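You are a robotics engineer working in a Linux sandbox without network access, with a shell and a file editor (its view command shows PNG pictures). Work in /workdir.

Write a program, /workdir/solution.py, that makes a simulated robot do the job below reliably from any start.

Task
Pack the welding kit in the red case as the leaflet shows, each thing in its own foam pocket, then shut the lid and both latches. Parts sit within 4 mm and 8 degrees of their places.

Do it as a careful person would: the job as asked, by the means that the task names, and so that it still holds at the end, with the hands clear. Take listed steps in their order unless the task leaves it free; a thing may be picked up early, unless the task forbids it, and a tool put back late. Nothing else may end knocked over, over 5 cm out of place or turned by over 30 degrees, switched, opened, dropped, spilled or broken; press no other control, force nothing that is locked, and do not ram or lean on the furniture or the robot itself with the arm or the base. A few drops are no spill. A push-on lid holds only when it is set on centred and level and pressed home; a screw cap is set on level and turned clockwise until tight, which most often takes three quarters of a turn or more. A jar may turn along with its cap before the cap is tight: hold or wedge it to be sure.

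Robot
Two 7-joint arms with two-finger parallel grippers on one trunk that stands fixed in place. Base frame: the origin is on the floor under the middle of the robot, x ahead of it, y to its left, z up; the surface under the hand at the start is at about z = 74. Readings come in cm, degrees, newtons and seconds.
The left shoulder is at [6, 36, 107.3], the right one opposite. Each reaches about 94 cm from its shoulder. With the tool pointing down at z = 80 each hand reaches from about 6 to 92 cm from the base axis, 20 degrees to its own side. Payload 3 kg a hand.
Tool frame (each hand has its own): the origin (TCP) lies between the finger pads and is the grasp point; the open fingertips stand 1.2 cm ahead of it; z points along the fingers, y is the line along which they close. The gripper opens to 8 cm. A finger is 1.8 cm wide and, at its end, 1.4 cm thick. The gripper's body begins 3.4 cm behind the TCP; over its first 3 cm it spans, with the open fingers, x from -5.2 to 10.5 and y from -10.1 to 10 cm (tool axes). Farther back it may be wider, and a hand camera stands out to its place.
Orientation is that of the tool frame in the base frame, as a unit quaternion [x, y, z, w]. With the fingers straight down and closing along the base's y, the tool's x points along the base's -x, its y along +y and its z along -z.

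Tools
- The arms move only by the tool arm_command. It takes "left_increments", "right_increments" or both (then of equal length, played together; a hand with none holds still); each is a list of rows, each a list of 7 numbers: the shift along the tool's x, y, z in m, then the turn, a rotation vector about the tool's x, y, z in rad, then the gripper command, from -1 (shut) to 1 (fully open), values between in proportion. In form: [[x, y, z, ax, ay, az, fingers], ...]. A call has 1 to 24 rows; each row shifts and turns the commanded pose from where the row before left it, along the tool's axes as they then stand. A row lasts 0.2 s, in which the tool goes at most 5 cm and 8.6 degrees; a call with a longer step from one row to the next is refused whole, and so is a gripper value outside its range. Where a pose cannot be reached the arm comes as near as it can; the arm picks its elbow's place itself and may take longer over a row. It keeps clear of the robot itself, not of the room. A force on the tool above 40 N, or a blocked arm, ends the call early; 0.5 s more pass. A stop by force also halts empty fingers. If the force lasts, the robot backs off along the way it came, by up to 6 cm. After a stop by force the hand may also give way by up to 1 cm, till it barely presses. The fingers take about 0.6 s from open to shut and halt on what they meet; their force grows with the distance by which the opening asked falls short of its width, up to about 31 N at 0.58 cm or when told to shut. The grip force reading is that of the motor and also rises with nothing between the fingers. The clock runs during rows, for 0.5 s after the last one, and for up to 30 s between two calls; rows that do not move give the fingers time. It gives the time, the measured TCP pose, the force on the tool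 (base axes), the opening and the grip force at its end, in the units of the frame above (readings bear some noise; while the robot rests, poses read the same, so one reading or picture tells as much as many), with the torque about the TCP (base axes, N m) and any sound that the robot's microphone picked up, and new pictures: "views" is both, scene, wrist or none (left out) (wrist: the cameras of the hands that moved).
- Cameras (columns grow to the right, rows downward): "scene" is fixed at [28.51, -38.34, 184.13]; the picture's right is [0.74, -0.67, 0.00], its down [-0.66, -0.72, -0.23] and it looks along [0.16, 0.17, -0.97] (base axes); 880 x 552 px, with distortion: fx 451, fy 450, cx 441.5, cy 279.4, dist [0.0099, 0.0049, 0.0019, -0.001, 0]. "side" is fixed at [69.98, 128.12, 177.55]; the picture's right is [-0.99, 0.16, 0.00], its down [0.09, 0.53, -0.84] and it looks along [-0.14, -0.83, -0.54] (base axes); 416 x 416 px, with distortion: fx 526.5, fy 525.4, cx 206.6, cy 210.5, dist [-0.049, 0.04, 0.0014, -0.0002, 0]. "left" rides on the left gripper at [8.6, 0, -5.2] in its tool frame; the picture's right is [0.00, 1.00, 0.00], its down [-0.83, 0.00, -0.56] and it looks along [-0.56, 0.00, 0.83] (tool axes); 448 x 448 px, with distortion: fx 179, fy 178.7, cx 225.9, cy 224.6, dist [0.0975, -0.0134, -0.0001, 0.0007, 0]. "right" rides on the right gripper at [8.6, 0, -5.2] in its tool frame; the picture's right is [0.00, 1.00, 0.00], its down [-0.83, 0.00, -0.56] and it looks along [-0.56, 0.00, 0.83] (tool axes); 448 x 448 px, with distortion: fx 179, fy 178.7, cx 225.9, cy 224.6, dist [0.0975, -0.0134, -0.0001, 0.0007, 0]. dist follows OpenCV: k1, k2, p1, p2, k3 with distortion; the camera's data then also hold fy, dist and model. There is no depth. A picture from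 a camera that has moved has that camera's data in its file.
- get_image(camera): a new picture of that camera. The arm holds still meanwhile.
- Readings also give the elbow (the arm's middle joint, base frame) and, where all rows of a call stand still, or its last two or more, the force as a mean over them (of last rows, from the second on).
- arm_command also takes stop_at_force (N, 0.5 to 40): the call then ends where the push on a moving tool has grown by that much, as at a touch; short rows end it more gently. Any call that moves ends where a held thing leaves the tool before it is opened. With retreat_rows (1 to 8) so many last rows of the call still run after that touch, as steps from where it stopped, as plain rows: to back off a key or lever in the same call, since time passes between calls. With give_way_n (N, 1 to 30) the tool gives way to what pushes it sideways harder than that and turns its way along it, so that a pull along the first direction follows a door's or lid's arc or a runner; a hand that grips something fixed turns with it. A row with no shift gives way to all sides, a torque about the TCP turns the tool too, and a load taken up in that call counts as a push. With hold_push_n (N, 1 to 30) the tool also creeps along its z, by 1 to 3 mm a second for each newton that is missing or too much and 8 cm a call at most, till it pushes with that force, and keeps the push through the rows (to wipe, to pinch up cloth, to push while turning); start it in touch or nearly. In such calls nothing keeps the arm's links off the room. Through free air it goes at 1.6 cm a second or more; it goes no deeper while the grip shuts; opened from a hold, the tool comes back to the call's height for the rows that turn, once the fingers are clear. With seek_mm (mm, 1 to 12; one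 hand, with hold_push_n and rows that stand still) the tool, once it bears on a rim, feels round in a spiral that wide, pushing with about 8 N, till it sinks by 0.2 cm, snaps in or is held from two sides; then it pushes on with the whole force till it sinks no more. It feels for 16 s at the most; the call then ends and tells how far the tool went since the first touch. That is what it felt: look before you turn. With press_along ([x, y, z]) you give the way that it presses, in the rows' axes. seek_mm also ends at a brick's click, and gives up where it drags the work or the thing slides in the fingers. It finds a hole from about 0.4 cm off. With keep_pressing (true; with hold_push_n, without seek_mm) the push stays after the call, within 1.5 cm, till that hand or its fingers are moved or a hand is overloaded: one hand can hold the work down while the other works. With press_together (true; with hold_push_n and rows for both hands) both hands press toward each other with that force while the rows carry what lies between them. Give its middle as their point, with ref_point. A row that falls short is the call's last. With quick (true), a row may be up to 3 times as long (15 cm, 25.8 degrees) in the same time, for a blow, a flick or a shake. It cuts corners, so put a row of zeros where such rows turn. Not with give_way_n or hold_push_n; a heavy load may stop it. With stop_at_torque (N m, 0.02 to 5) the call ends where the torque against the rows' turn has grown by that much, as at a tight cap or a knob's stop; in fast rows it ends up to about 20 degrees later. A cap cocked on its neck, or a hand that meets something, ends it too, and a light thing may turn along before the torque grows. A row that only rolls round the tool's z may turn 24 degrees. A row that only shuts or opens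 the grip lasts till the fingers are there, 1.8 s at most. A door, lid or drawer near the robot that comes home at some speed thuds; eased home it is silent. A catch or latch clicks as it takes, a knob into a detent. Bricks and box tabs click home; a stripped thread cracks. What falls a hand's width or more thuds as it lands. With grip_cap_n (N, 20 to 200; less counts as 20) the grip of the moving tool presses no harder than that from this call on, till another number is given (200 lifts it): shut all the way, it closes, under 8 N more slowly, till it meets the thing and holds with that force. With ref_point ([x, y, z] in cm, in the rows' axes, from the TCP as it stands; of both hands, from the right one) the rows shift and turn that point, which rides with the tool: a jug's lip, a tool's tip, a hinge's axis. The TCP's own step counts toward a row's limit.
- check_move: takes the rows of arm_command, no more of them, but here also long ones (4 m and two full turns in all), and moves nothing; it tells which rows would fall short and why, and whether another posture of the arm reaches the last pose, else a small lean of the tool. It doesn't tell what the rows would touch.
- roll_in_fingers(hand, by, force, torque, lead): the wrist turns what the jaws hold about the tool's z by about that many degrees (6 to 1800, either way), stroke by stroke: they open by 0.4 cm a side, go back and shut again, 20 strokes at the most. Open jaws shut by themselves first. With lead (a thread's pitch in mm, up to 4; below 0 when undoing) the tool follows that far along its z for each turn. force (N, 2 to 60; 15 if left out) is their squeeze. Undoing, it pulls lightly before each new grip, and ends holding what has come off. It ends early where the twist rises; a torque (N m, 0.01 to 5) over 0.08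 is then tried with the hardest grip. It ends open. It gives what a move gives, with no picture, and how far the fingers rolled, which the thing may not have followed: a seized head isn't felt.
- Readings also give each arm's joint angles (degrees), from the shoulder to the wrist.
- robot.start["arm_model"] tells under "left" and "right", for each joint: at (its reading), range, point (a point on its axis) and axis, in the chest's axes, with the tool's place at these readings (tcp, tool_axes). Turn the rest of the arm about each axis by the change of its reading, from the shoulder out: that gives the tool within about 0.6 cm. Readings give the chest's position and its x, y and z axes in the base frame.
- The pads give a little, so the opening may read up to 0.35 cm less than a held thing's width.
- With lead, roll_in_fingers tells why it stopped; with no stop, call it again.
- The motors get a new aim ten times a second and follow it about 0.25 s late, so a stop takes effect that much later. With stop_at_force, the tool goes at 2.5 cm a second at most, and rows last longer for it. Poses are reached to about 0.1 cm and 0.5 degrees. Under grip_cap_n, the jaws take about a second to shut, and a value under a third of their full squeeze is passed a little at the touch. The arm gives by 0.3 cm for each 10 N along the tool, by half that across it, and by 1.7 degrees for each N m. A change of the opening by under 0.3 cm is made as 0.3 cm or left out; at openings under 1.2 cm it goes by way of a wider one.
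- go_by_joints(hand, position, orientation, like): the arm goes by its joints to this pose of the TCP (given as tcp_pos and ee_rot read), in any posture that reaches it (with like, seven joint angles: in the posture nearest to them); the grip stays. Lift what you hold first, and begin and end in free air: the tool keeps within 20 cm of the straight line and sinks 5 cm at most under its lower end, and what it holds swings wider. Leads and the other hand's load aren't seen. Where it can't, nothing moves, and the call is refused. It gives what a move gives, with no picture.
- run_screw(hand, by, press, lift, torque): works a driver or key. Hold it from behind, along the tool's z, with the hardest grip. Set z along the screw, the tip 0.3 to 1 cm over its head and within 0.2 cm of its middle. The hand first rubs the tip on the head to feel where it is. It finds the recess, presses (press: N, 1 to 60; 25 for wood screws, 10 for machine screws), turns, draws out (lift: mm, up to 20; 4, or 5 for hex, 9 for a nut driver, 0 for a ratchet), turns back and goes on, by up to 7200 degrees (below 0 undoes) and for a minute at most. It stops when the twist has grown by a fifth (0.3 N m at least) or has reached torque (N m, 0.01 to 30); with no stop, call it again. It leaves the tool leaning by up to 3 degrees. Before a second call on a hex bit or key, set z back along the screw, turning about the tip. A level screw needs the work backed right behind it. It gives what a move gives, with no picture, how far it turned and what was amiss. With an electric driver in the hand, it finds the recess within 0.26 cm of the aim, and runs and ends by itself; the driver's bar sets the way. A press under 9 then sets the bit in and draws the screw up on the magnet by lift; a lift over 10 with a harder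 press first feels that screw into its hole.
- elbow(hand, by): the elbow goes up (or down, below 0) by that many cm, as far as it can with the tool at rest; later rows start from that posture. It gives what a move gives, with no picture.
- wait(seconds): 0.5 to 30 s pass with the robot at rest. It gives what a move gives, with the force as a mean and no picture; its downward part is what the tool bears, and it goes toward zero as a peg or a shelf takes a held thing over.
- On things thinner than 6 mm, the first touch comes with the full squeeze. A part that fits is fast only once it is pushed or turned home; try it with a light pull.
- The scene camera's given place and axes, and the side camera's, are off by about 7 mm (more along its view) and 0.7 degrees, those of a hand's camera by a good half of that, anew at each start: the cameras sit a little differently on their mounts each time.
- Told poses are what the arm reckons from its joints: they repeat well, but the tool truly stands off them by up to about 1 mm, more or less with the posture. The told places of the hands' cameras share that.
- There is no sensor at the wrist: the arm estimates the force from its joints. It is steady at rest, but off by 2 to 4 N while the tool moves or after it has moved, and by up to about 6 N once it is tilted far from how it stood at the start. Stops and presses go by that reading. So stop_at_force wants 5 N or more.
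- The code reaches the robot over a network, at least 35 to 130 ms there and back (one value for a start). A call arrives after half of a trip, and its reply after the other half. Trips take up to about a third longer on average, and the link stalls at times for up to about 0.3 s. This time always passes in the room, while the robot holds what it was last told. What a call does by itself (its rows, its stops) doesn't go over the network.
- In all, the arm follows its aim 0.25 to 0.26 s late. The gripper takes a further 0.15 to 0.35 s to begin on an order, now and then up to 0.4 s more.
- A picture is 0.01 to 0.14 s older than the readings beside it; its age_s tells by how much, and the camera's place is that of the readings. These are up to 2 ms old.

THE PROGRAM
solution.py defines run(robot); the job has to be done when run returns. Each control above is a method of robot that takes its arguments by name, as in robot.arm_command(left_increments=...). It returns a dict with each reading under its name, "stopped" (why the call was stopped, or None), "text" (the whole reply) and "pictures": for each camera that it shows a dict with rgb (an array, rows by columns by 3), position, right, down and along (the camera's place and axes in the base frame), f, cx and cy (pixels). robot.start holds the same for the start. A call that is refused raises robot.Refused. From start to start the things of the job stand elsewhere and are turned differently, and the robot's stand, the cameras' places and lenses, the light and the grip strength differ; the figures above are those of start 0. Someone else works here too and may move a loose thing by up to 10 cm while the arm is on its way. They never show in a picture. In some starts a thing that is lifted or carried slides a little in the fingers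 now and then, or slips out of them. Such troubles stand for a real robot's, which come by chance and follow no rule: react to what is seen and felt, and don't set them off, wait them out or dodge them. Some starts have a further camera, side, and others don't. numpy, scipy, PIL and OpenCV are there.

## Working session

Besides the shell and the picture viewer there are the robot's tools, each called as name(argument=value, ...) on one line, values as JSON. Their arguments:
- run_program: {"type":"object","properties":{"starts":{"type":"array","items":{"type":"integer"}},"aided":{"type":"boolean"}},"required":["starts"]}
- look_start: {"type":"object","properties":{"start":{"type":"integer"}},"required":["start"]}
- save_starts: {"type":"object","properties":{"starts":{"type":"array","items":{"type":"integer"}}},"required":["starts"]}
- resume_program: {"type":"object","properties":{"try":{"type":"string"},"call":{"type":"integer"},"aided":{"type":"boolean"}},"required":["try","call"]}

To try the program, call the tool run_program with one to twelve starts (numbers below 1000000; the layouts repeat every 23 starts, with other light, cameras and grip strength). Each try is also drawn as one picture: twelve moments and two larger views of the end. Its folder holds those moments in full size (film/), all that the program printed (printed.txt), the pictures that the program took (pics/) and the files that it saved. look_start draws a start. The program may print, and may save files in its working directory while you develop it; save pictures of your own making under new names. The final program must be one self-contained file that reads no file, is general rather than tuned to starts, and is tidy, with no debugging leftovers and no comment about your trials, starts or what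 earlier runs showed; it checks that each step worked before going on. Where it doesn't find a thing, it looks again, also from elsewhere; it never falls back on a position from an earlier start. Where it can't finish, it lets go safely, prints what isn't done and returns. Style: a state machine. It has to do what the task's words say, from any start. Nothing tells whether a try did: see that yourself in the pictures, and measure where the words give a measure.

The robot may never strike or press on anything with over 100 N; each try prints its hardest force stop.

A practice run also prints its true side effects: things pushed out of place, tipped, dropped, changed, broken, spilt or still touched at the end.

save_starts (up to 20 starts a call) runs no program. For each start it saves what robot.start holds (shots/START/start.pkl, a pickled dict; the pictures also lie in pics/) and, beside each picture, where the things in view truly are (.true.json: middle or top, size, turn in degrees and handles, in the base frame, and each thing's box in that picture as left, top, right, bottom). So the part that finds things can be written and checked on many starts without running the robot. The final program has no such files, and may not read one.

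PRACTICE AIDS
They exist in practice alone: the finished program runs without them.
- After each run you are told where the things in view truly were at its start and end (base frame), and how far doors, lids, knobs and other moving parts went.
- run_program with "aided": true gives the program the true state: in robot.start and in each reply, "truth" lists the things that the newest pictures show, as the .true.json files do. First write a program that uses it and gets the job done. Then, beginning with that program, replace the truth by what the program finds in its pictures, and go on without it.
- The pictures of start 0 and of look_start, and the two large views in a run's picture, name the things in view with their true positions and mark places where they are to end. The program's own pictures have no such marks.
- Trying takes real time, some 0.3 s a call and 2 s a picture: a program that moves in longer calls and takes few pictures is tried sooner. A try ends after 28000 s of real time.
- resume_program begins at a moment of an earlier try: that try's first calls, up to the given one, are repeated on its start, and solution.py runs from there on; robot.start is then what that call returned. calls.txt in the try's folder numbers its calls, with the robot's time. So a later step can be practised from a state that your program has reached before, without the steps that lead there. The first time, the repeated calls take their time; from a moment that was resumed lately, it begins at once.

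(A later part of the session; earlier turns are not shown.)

```bash
cd /workdir && ls && wc -l src/*.py dev/*.py
```

```text
build.sh
debug.txt
dev
pics
runs
shots
solution.py
src
start0
tmp
   249 src/a_geometry.py
   243 src/b_models.py
   303 src/c_vision.py
   228 src/d_arm.py
   176 src/e_scene.py
   535 src/f_plan.py
   527 src/g_job.py
    67 dev/debug.py
    26 dev/drop.py
    16 dev/e1.py
    42 dev/e2.py
    20 dev/e3.py
    17 dev/e4.py
    19 dev/e5.py
   128 dev/j1.py
    31 dev/j2.py
    51 dev/k1.py
    26 dev/k2.py
    36 dev/k3.py
    12 dev/k4.py
    22 dev/k5.py
    28 dev/k6.py
    26 dev/k7.py
    46 dev/k8.py
    40 dev/xlib.py
  2914 total
```

```bash
cd /workdir && cat src/a_geometry.py src/b_models.py
```

```text
"""Packs the pipe welding kit into its case, shuts the lid and closes both latches.

Lengths are in cm and angles in degrees. A frame is a 4 x 4 matrix. The case's frame lies in
the middle of the foam's top, with x toward the hinge and z up. A part's frame lies under its
middle as it stands in its pocket.
"""
import itertools
from collections import Counter
from contextlib import suppress
from dataclasses import dataclass, replace
from enum import Enum, auto
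from functools import lru_cache

import cv2
import numpy as np
from scipy import ndimage
from scipy.sparse.csgraph import dijkstra
from scipy.spatial.distance import cdist
from scipy.spatial.transform import Rotation


# ---------------------------------------------------------------------------- geometry

def frame(at=(0, 0, 0), turn=(0, 0, 0)):
    """The frame at a point, turned by a rotation vector."""
    result = np.eye(4)
    result[:3, :3] = cv2.Rodrigues(np.radians(np.asarray(turn, float)))[0]
    result[:3, 3] = at
    return result


def shift(x=0.0, y=0.0, z=0.0):
    return frame((x, y, z))


def spin(x=0.0, y=0.0, z=0.0):
    return frame(turn=(x, y, z))


def inverse(pose):
    return np.linalg.inv(pose)


def carry(pose, points):
    return np.asarray(points, float) @ pose[:3, :3].T + pose[:3, 3]


def unit(vectors):
    return vectors / np.maximum(np.linalg.norm(vectors, axis=-1, keepdims=True), 1e-9)


def turn_of(pose):
    return Rotation.from_matrix(pose[:3, :3]).as_rotvec(degrees=True)


def heading(pose):
    return np.degrees(np.arctan2(pose[1, 0], pose[0, 0]))


def level(pose, height):
    """The frame set upright at a height."""
    return frame((*pose[:2, 3], height), (0, 0, heading(pose)))


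def slant(pose):
    """The angle between a frame's z and the vertical, up or down."""
    return np.degrees(np.arccos(min(1.0, abs(pose[2, 2]))))


def apart(a, b):
    """The distance and the angle between two frames."""
    return np.linalg.norm(a[:3, 3] - b[:3, 3]), np.linalg.norm(turn_of(inverse(a) @ b))


def nearest(poses, pose):
    """The number of the frame that lies nearest to a given one."""
    return int(np.argmin([apart(other, pose)[0] for other in poses]))


def turned(pose, turn):
    """The frame turned about its own origin by a rotation vector in the outer axes."""
    return frame(pose[:3, 3], turn) @ shift(*-pose[:3, 3]) @ pose


def turn_between(a, b):
    """The shortest rotation vector that takes the direction a to b."""
    axis = np.cross(a, np.add(b, (1e-7, 0, 0)))
    return unit(axis) * np.degrees(np.arctan2(np.linalg.norm(axis), np.dot(a, b)))


def tool(at, yaw=0.0, lean=(0, 0, 0)):
    """A tool pose with the fingers down. At yaw 0 its camera is on the robot's side."""
    return frame(at, lean) @ spin(z=yaw) @ spin(y=180)


def circle(count):
    angles = np.arange(count) * 2 * np.pi / count
    return np.c_[np.cos(angles), np.sin(angles), np.zeros(count)]


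def sphere(step, limit=180):
    """Directions about step apart, up to an angle from z."""
    return np.vstack([circle(max(1, round(360 * np.sin(tilt) / step))) * np.sin(tilt) + (0, 0, np.cos(tilt))
                      for tilt in np.radians(np.arange(0, limit + 1, step))])


def spread(low, high, step):
    """The middles of equal stretches, none longer than step, from low to high."""
    count = max(1, int(np.ceil((high - low) / step)))
    return low + (np.arange(count) + 0.5) * (high - low) / count


@dataclass
class Solid:
    """A box, or a cylinder about its frame's z."""
    pose: np.ndarray
    half: np.ndarray
    round: bool = False
    colour: str = ""

    def moved(self, pose):
        return replace(self, pose=pose @ self.pose)

    def local(self, points):
        return (points - self.pose[:3, 3]) @ self.pose[:3, :3]

    def distance(self, points):
        local = np.abs(self.local(points))
        x, y, z = local[..., 0], local[..., 1], local[..., 2] - self.half[2]
        x, y = (np.hypot(x, y) - self.half[0], -np.inf) if self.round else (x - self.half[0], y - self.half[1])
        return (np.sqrt(np.maximum(x, 0) ** 2 + np.maximum(y, 0) ** 2 + np.maximum(z, 0) ** 2)
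                + np.minimum(np.maximum(np.maximum(x, y), z), 0))

    def met(self, eye, points, grow=0.0):
        """Where each ray enters, as a share of the way from eye to its point, else infinity."""
        start = self.local(eye)
        way = self.local(points) - start + 1e-9
        half = np.maximum(self.half + grow, 1e-3)
        a, b = (-half - start) / way, (half - start) / way
        enter, leave = np.minimum(a, b).max(-1), np.maximum(a, b).min(-1)
        if self.round:
            square = way[..., 0] ** 2 + way[..., 1] ** 2
            middle = -(way[..., :2] @ start[:2]) / square
            depth = middle ** 2 - (start[:2] @ start[:2] - half[0] ** 2) / square
            reach = np.sqrt(np.maximum(depth, 0))
            enter, leave = np.maximum(enter, middle - reach), np.minimum(leave, middle + reach)
        return np.where((enter < leave) & (leave > 0), enter, np.inf)

    def shell(self, step):
        """Points all over the surface."""
        lines = [np.linspace(-h, h, int(np.ceil(2 * h / step)) + 1) for h in self.half]
        if self.round:
            ring = circle(max(8, int(2 * np.pi * self.half[0] / step))) * self.half[0]
            points = np.vstack([ring + (0, 0, z) for z in lines[2]])
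        else:
            points = np.stack(np.meshgrid(*lines), -1).reshape(-1, 3)
            points = points[np.isclose(np.abs(points), self.half).any(1)]
        return carry(self.pose, points)

    def outline(self, eye, step):
        """Points on the outline as seen from eye: their places, tangents and outward ways."""
        eye, half, axes, found = self.local(eye), self.half, np.eye(3), []
        if self.round:
            ring = circle(max(12, int(2 * np.pi * half[0] / step)))
            side_seen = ring @ eye > half[0]
            for sign in (-1, 1):
                rim = ring[side_seen != (sign * eye[2] > half[2])]
                found.append((rim * half[0] + sign * half[2] * axes[2], np.cross(axes[2], rim),
                              rim + sign * axes[2]))
            off = np.hypot(eye[0], eye[1])
            for sign in (-1, 1) if off > half[0] else ():
                angle = np.arctan2(eye[1], eye[0]) + sign * np.arccos(half[0] / off)
                out = np.array([np.cos(angle), np.sin(angle), 0])
                points = out * half[0] + spread(-half[2], half[2], step)[:, None] * axes[2]
                found.append((points, points * 0 + axes[2], points * 0 + out))
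        else:
            for k, a, b in itertools.product(range(3), (-1, 1), (-1, 1)):
                i, j = (k + 1) % 3, (k + 2) % 3
                if (a * eye[i] > half[i]) != (b * eye[j] > half[j]):
                    out = a * axes[i] + b * axes[j]
                    points = out * half + spread(-half[k], half[k], step)[:, None] * axes[k]
                    found.append((points, points * 0 + axes[k], points * 0 + out))
        points, along, out = (np.vstack(column) for column in zip(*found or [np.zeros((3, 0, 3))]))
        return carry(self.pose, points), along @ self.pose[:3, :3].T, out @ self.pose[:3, :3].T


def box(x0, x1, y0, y1, z0, z1, colour=""):
    low, high = np.array([x0, y0, z0], float), np.array([x1, y1, z1], float)
    return Solid(frame((low + high) / 2), np.abs(high - low) / 2, False, colour)


def rod(start, end, radius, colour=""):
    start, end = np.asarray(start, float), np.asarray(end, float)
    half = np.array([radius, radius, np.linalg.norm(end - start) / 2])
    return Solid(frame((start + end) / 2, turn_between((0, 0, 1), end - start)), half, True, colour)


def disc(radius, z0, z1, colour="", x=0.0, y=0.0):
    return rod((x, y, z0), (x, y, z1), radius, colour)


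def moved(pose, solids):
    return [solid.moved(pose) for solid in solids]


def distance(solids, points):
    """How far each point is from the nearest of the solids."""
    return np.min([solid.distance(points) for solid in solids], axis=0)


def cloud(solids, step):
    return np.vstack([solid.shell(step) for solid in solids])


class Skin:
    """The points of a surface, gathered in patches so that far ones are ruled out quickly."""

    def __init__(self, points, cell):
        patch = np.unique(np.floor(points / cell), axis=0, return_inverse=True)[1].ravel()
        sizes = np.bincount(patch)
        self.points = np.array([np.resize(points[patch == k], (sizes.max(), 3)) for k in range(len(sizes))])
        self.middles = (self.points.min(1) + self.points.max(1)) / 2
        self.radii = np.linalg.norm(self.points - self.middles[:, None], axis=-1).max(1)
        self.middle = (points.min(0) + points.max(0)) / 2
        self.radius = np.linalg.norm(points - self.middle, axis=1).max()

    def clearance(self, solids, poses, enough):
        """For each pose, how far the surface stays from the solids, up to enough."""
        least = np.full(len(poses), float(enough))
        turns, places = poses[:, :3, :3].transpose(0, 2, 1), poses[:, None, :3, 3]
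        middle, middles = self.middle @ turns + places[:, 0], self.middles @ turns + places
        centres, sizes = np.array([(solid.pose[:3, 3], solid.half) for solid in solids]).transpose(1, 0, 2)
        gaps = cdist(centres, middle).min(1, initial=np.inf) - np.linalg.norm(sizes, axis=1) - self.radius
        for solid in itertools.compress(solids, gaps < enough):
            near = np.flatnonzero((solid.distance(middle) - self.radius < least) & (least > -0.5))
            rows, patches = np.nonzero(solid.distance(middles[near]) - self.radii < least[near, None])
            if len(rows):
                points = self.points[patches] @ turns[near[rows]] + places[near[rows]]
                np.minimum.at(least, near[rows], solid.distance(points).min(1))
        return least


def hidden(solids, eye, points, grow=0.0, share=1.0):
    """Which of the points the solids hide from the eye."""
    result = np.zeros(points.shape[:-1], bool)
    for solid in solids:
        result |= solid.met(eye, points, grow) < share
    return result


# ---------------------------------------------------------------------------- the hand

FINGERTIP = 1.2
FULL_OPENING = 8.0
CAMERA_AT = np.array([8.6, 0.0, -5.2])
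CAMERA_SLANT = 34.0
PALM = [box(-2.1, 2.1, -10.1, 10.1, -10, -3.4), box(-3.1, 3.1, -5, 5, -10, -6.5), box(-5.2, -2, -1.5, 1.5, -8, -4.1)]
CAMERA_BODY = [box(-1.3, 1.3, -1.6, 1.6, -1.9, 0).moved(frame(CAMERA_AT, (0, -CAMERA_SLANT, 0))),
               rod((8, 0, -7), (2.5, 0, -9.5), 0.6)]
WRIST = [disc(4.7, -27, -10), box(-3.4, 3.4, -9.5, 0, -14.9, -10.3), box(-1.2, 1.2, 0, 10.2, -12.7, -10)]
FINGER = [box(-0.9, 0.9, 0, 1.4, -0.6, FINGERTIP), box(-1, 1, 0, 1.8, -2.15, -0.6), box(-1.05, 1.05, 0, 2.7, -3.4, -2.15),
          box(-0.95, 0.95, -0.7, 0, -2.6, 0).moved(frame((0, 1.4, 0.1), (30, 0, 0)))]


def fingers(opening):
    return moved(shift(y=opening / 2), FINGER) + moved(spin(z=180) @ shift(y=opening / 2), FINGER)


# ---------------------------------------------------------------------------- the case and the bench

BENCH_HEIGHT = 74.0
FOAM_HEIGHT = 2.18
FOAM_TOP = BENCH_HEIGHT + FOAM_HEIGHT
RIM = 1.0
HINGE = (12.0, 0.0, RIM)
LID_OPEN = 105.0
LATCHES = (-11.0, 11.0)


def walls(z0, z1):
    return [box(-11.7, -11.3, -19.2, 19.2, z0, z1), box(11.3, 11.7, -19.2, 19.2, z0, z1),
            box(-11.7, 11.7, -19.2, -18.8, z0, z1), box(-11.7, 11.7, 18.8, 19.2, z0, z1)]


FOAM = box(-11.3, 11.3, -18.8, 18.8, -FOAM_HEIGHT, 0, "foam")
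POCKET_FLOOR = box(-11.3, 11.3, -18.8, 18.8, -FOAM_HEIGHT, -1.6)
SUNK_FOAM = box(-11.3, 11.3, -18.8, 18.8, -FOAM_HEIGHT, -0.15)
TRAY = walls(-FOAM_HEIGHT, RIM) + [box(-13.2, -11.7, -5.2, 5.2, -1.2, 0.2)]
LID = walls(RIM, 4.8) + [box(-11.7, 11.7, -19.2, 19.2, 4.4, 4.8)]
FLAP = box(-4.5, 1.1, -1.5, 1.5, -0.9, 0.3)

BENCH = box(-21.6, 47.6, -45.7, 150, -6, -FOAM_HEIGHT)
STAND = [box(26.2, 47.6, -25.5, 25.5, 16.2, 18), box(26.2, 47.6, -25.5, -23.7, -FOAM_HEIGHT, 18),
         box(26.2, 47.6, 23.7, 25.5, -FOAM_HEIGHT, 18)]
LEAFLET = [box(0, 3, -22.5, 21, 0, 31).moved(shift(26.4, 0, 18.2) @ spin(y=31)), box(35, 47.6, -22.5, 21, 18, 31)]
FURNITURE = STAND + LEAFLET + [box(-60, 50, -56, -45.7, -20, 100), box(47.6, 58, -50, 150, -20, 100),
                     box(14, 47.6, 49, 66, -FOAM_HEIGHT, 5.5), box(13, 47.6, 64, 110, -FOAM_HEIGHT, 9),
                     box(24, 47.6, 60, 110, 9, 45)]


def lid_frame(angle):
    """How the lid is moved from shut when it stands open by an angle."""
    return frame(HINGE, (0, angle, 0)) @ inverse(frame(HINGE))


def flap_frame(latch, fold):
    """The hinge of a latch's flap on the shut lid, with the flap folded down by an angle."""
    return frame((-12.8, latch, 3.1), (0, -fold, 0))


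def polygon_edges(corners, step=0.3):
    """Points along a clockwise polygon: their places, tangents and outward ways."""
    corners = np.c_[corners, np.zeros(len(corners))]
    points, along = [], []
    for a, b in zip(corners, np.roll(corners, -1, 0)):
        length = np.linalg.norm(b - a)
        if length > 0.8:
            points.append(a + spread(0.15, length - 0.15, step)[:, None] * unit(b - a))
            along.append(points[-1] * 0 + unit(b - a))
    return np.vstack(points), np.vstack(along), np.cross((0, 0, 1), np.vstack(along))


def oblong_edges(x0, x1, y0, y1):
    return polygon_edges([(x1, y1), (x1, y0), (x0, y0), (x0, y1)])


def circle_edges(x, y, radius, z=0.0):
    ring = circle(max(12, int(radius * 20)))
    return ring * radius + (x, y, z), np.cross((0, 0, 1), ring), ring


def carry_edges(pose, edges):
    points, along, out, contrast = edges
    return carry(pose, points), along @ pose[:3, :3].T, out @ pose[:3, :3].T, contrast


def joined(edge_sets):
    return tuple(np.vstack(column) for column in zip(*edge_sets))


def painted(edges, colour):
    """Edges, with the contrast of the colour that lies inside them."""
    return (*edges, np.tile(CONTRASTS[colour], (len(edges[0]), 1)))


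# ---------------------------------------------------------------------------- the kit

# How the colour just outside a thing differs from its own. The fourth figure takes a step of either sign.
CONTRASTS = {"dark": (0.33, 0.33, 0.33, 0), "hole": (0.33, 0.33, 0.33, 0), "white": (-0.33, -0.33, -0.33, 0),
             "pale": (-0.33, -0.33, -0.33, 0), "metal": (0, 0, 0, 1), "blue": (0.6, 0.3, -0.9, 0), "yellow": (-0.3, -0.3, 0.6, 0),
             "orange": (-0.7, 0.25, 0.45, 0), "green": (0.45, -0.9, 0.45, 0), "wood": (-0.7, 0, 0.7, 0)}
HUES = {"blue": (-136, 30), "yellow": (50, 14), "orange": (26, 13), "green": (143, 30), "wood": (36, 14)}


@dataclass
class Grip:
    """Where the fingertips take a part, and how wide it is there. At yaw 0 they close along its y.

    They may also close askew on a bar, which turns it into line, lean sideways on a round one,
    and take a thin one off their middle.
    """
    at: tuple
    width: float
    yaws: tuple = tuple(range(0, 360, 5))
    skews: tuple = ()
    leans: tuple = ()
    offsets: tuple = ()


SKEWS = (-58, -48, -35, -20, 20, 35, 48, 58)
LEANS = (-10, -5, 5, 10)


@dataclass(eq=False)
class Kind:
    """A sort of part, with its pockets (x, y, yaw). It looks the same after a turn by repeat.

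    Pressed on at one of its tops, it can be drawn along the bench toward one of the headings in pulls.
    After a fall it lies tilted by at most topple, or else just as if it did.
    """
    name: str
    solids: list
    grips: list
    pockets: list
    depth: float = 1.6
    repeat: float = 0.0
    outlines: list = None
    focus: float = 1.3
    tops: tuple = ()
    pulls: tuple = ()
    topple: float = 180.0

    def __post_init__(self):
        self.shell = cloud(self.solids, 0.6)
        self.skin = Skin(self.shell[self.shell[:, 2] > 0.3], 2.0)
        self.height = self.shell[:, 2].max()
        self.middle, self.half = (self.shell.max(0) + self.shell.min(0)) / 2, np.ptp(self.shell, axis=0) / 2
        self.colours = {solid.colour for solid in self.solids} - {"", "pale"}
        self.colours -= {"hole", "metal"} if self.colours & {"dark", "green"} else set()
        self.radius = np.hypot(*self.shell[:, :2].T).max()
        self.outlines = self.outlines or [circle_edges(x, y, self.radius + 0.06) for x, y, _ in self.pockets]

    def edges(self, eye, tumbled=False):
        """The edges that show from eye. Pale sides show only where they are turned to the light."""
        found = []
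        for solid in self.solids:
            if solid.colour and (tumbled or solid.colour != "pale"):
                edges = painted(solid.outline(eye, np.clip(self.radius / 8, 0.12, 0.5)), solid.colour)
                alike = [other for other in self.solids if other is not solid and other.colour == solid.colour]
                lost = hidden(alike, eye, edges[0], -0.01, np.inf) | hidden(self.solids, eye, edges[0], -0.03)
                found.append([column[~lost] for column in edges])
        return joined(found)


def mark(radius, z, colour, x=0.0, y=0.0):
    return disc(radius, z, z + 0.01, colour, x, y)


def cup(size, radius, height, bore, y):
    return Kind(f"{size} cup die", [disc(radius, 0, height, "dark"), mark(bore, height, "hole")],
                [Grip((0, 0, 1.9), 2 * radius)], [(-3.23, y, 0)])


def nose(size, radius, shoulder, height, tip, y):
    return Kind(f"{size} nose die",
                [disc(radius, 0, shoulder, "dark"), disc(tip, shoulder, height, "dark"), mark(0.41, height, "hole")],
                [Grip((0, 0, shoulder + 0.3), 2 * tip)], [(-8.63, y, 0)])


WELDER = Kind(
    "welder",
    [box(-5.31, -0.6, -4.73, 5.01, 0.1, 4.15, "green"), rod((-0.6, 2.35, 2.15), (11.1, 2.35, 2.15), 1.69, "green"),
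     box(-5.67, -4.5, -5.24, -0.06, 3.9, 4.2, "green"), box(-6.7, -4.5, -5.24, 0, 0, 3.7),
     box(-7.45, -5.31, 0.2, 4.7, 0.4, 3.8), box(-14.55, -7.45, 0.69, 4.19, 1.25, 2.97, "metal"),
     mark(0.36, 2.97, "hole", -12.95, 2.4), mark(0.36, 2.97, "hole", -10.36, 2.4),
     box(0.7, 13.2, -5, -1.6, 0, 2.8), box(11.1, 14.6, -2, 3.2, 1, 2.7), disc(1.35, 4.15, 5.9, "", -2.7, -0.15)],
    [Grip((-3.68, -1.3, 2.85), 6.16, (90, 270))], [(5.6, 3.48, -90)], 1.6, 360,
    [polygon_edges([(9.9, 18.22), (9.9, 11.07), (10.41, 11.07), (10.41, 8.95), (10.81, 8.95), (10.81, 3.9),
                    (9.92, 3.9), (9.92, -7.86), (8.86, -7.86), (8.86, -11.26), (3.51, -11.26), (3.51, -9.76),
                    (0.46, -9.76), (0.46, 2.91), (3.81, 2.91), (3.81, -7.78), (6.05, -7.78), (6.05, 3.9),
                    (0.19, 3.9), (0.19, 10.33), (5.56, 10.33), (5.56, 11.07), (6.07, 11.07), (6.07, 18.22)])], 3.3, topple=15)
CUPS = [cup("small", 1.58, 3.1, 1.1, 15.845), cup("medium", 1.88, 3.2, 1.35, 10.54),
        cup("large", 2.28, 3.42, 1.69, 4.433)]
NOSES = [nose("small", 1.58, 1.88, 3.48, 0.91, 15.84), nose("medium", 1.88, 2.0, 3.6, 1.18, 10.535),
         nose("large", 2.28, 2.05, 3.78, 1.53, 4.433)]
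COUPLER = Kind("coupler", [disc(1.44, 0, 3.38, "pale"), mark(1.44, 3.39, "white"), mark(0.98, 3.4, "hole")],
               [Grip((0, 0, 1.9), 2.88)], [(2.98, 16.055, 0), (2.98, 12.25, 0)], focus=3.3, topple=90)
BOLT = Kind("bolt", [disc(0.3, 0, 2.5, "metal"), disc(0.65, 2.5, 3.3, "metal"), mark(0.33, 3.3, "hole")],
            [Grip((0, 0, 2.3), 1.3, offsets=(-0.6, 0.6))], [(2.185, y, 0) for y in (-12.785, -14.988, -17.19)],
            outlines=[circle_edges(2.185, y, 0.39) for y in (-12.785, -14.988, -17.19)], focus=3.3)
TAPE = Kind(
    "tape measure",
    [box(-2.45, 2.45, -2.45, 0.25, 0, 2.6, "yellow"), disc(2.2, 0, 2.6, "yellow", 0.25, 0.25),
     disc(1.3, 0, 2.6, "yellow", -1.15, 1.15), box(-2.45, 0.25, 0, 1.15, 0, 2.6, "yellow"),
     box(-1.15, 0.25, 0, 2.45, 0, 2.6, "yellow"), mark(1.46, 2.6, "dark")],
    [Grip((0, -0.4, 1.7), 4.9, (90, 270), (-15, 15)), Grip((-0.4, 0, 1.7), 4.9, (0, 180), (-15, 15))],
    [(7.595, -14.99, -90)], 1.2, 360,
    [oblong_edges(5.01, 10.18, -17.58, -12.4)], tops=((0, 0, 2.6),), pulls=tuple(range(0, 360, 30)))
MARKER = Kind(
    "marker", [box(-0.75, 0.75, -5, 1.8, 1.02, 1.06, "white"), box(-0.31, 0.31, -5, 1.8, 1.06, 1.5, "white"),
               box(-0.7, 0.7, -5, 1.8, 0, 1.02), rod((0, 1.8, 0.75), (0, 5, 0.75), 0.77, "dark")],
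    [Grip((0, y, 0.45), 1.5, (90, 270), SKEWS, LEANS) for y in (0, -1.5, 1.5, -2.8, 2.8, -4, 4)],
    [(-5.625, -0.965, -90)], 0.7, 360,
    [oblong_edges(-10.71, -0.54, -1.85, -0.08)],
    tops=tuple((0, y, 1.5) for y in (0, -2, 2.5, -4, 4)), pulls=(90, 270, 70, 110, 250, 290), topple=45)
FOOT = Kind("stand foot", [box(-4, 4, -1, 1, 0, 2.2, "blue"), mark(0.4, 2.2, "white")],
            [Grip((x, 0, z), 2.0, (0, 180), SKEWS) for x in (0, -1.5, 1.5, -2.8, 2.8) for z in (1.15, 1.6)],
            [(-2.02, -8.27, 90), (-8.82, -8.27, 90)], 1.0, 180,
            [oblong_edges(-3.085, -0.96, -12.335, -4.21), oblong_edges(-9.88, -7.755, -12.335, -4.21)],
            tops=tuple((x, 0, 2.2) for x in (0, -2.5, 2.5)), pulls=(0, 180, -15, 15, 165, 195))
KEY = Kind(
    "key", [box(-0.76, 0.76, -3.35, 3.35, 0.17, 1.41, "orange"), box(-0.61, 0.61, -3.35, 3.35, 0, 1.58, "orange"),
            box(-0.61, 0.61, -3.55, 3.55, 0.17, 1.41, "orange"), rod((0.8, 0, 0.8), (11.1, 0, 0.8), 0.31, "dark")],
    [Grip((0, y, 0.6), 1.6, (90, 270), SKEWS) for y in (-1.7, 1.7, -2.6, 2.6)]
    + [Grip((x, 0, 0.25), 0.6, (0, 180), SKEWS) for x in (2.6, 4.5)], [(-5.425, -16.275, 90)], 0.73, 360,
    [polygon_edges([(-1.74, -15.39), (-1.74, -17.16), (-9.09, -17.16), (-9.09, -15.39), (-5.88, -15.39),
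                    (-5.88, -4.87), (-4.99, -4.87), (-4.99, -15.39)])],
    tops=tuple((0, y, 1.6) for y in (0, -2.5, 2.5)), pulls=(0, 45, 90, 270, 315), topple=45)
KIT = [WELDER, *CUPS, *NOSES, COUPLER, BOLT, TAPE, MARKER, FOOT, KEY]  # In the order of the leaflet.
BLOCK = Kind("wooden block", [box(-4.6, 4.6, -1.35, 1.35, 0, 1.8, "wood")], [], [], repeat=180)


@dataclass(eq=False)
class Pocket:
    """A pocket in the foam: the frame of its part in the case's, and the edges of its mouth."""
    kind: Kind
    pose: np.ndarray
    edges: tuple


POCKETS = [Pocket(kind, frame((x, y, -kind.depth), (0, 0, yaw)), painted(outline, "dark"))
           for kind in KIT for (x, y, yaw), outline in zip(kind.pockets, kind.outlines)]
```

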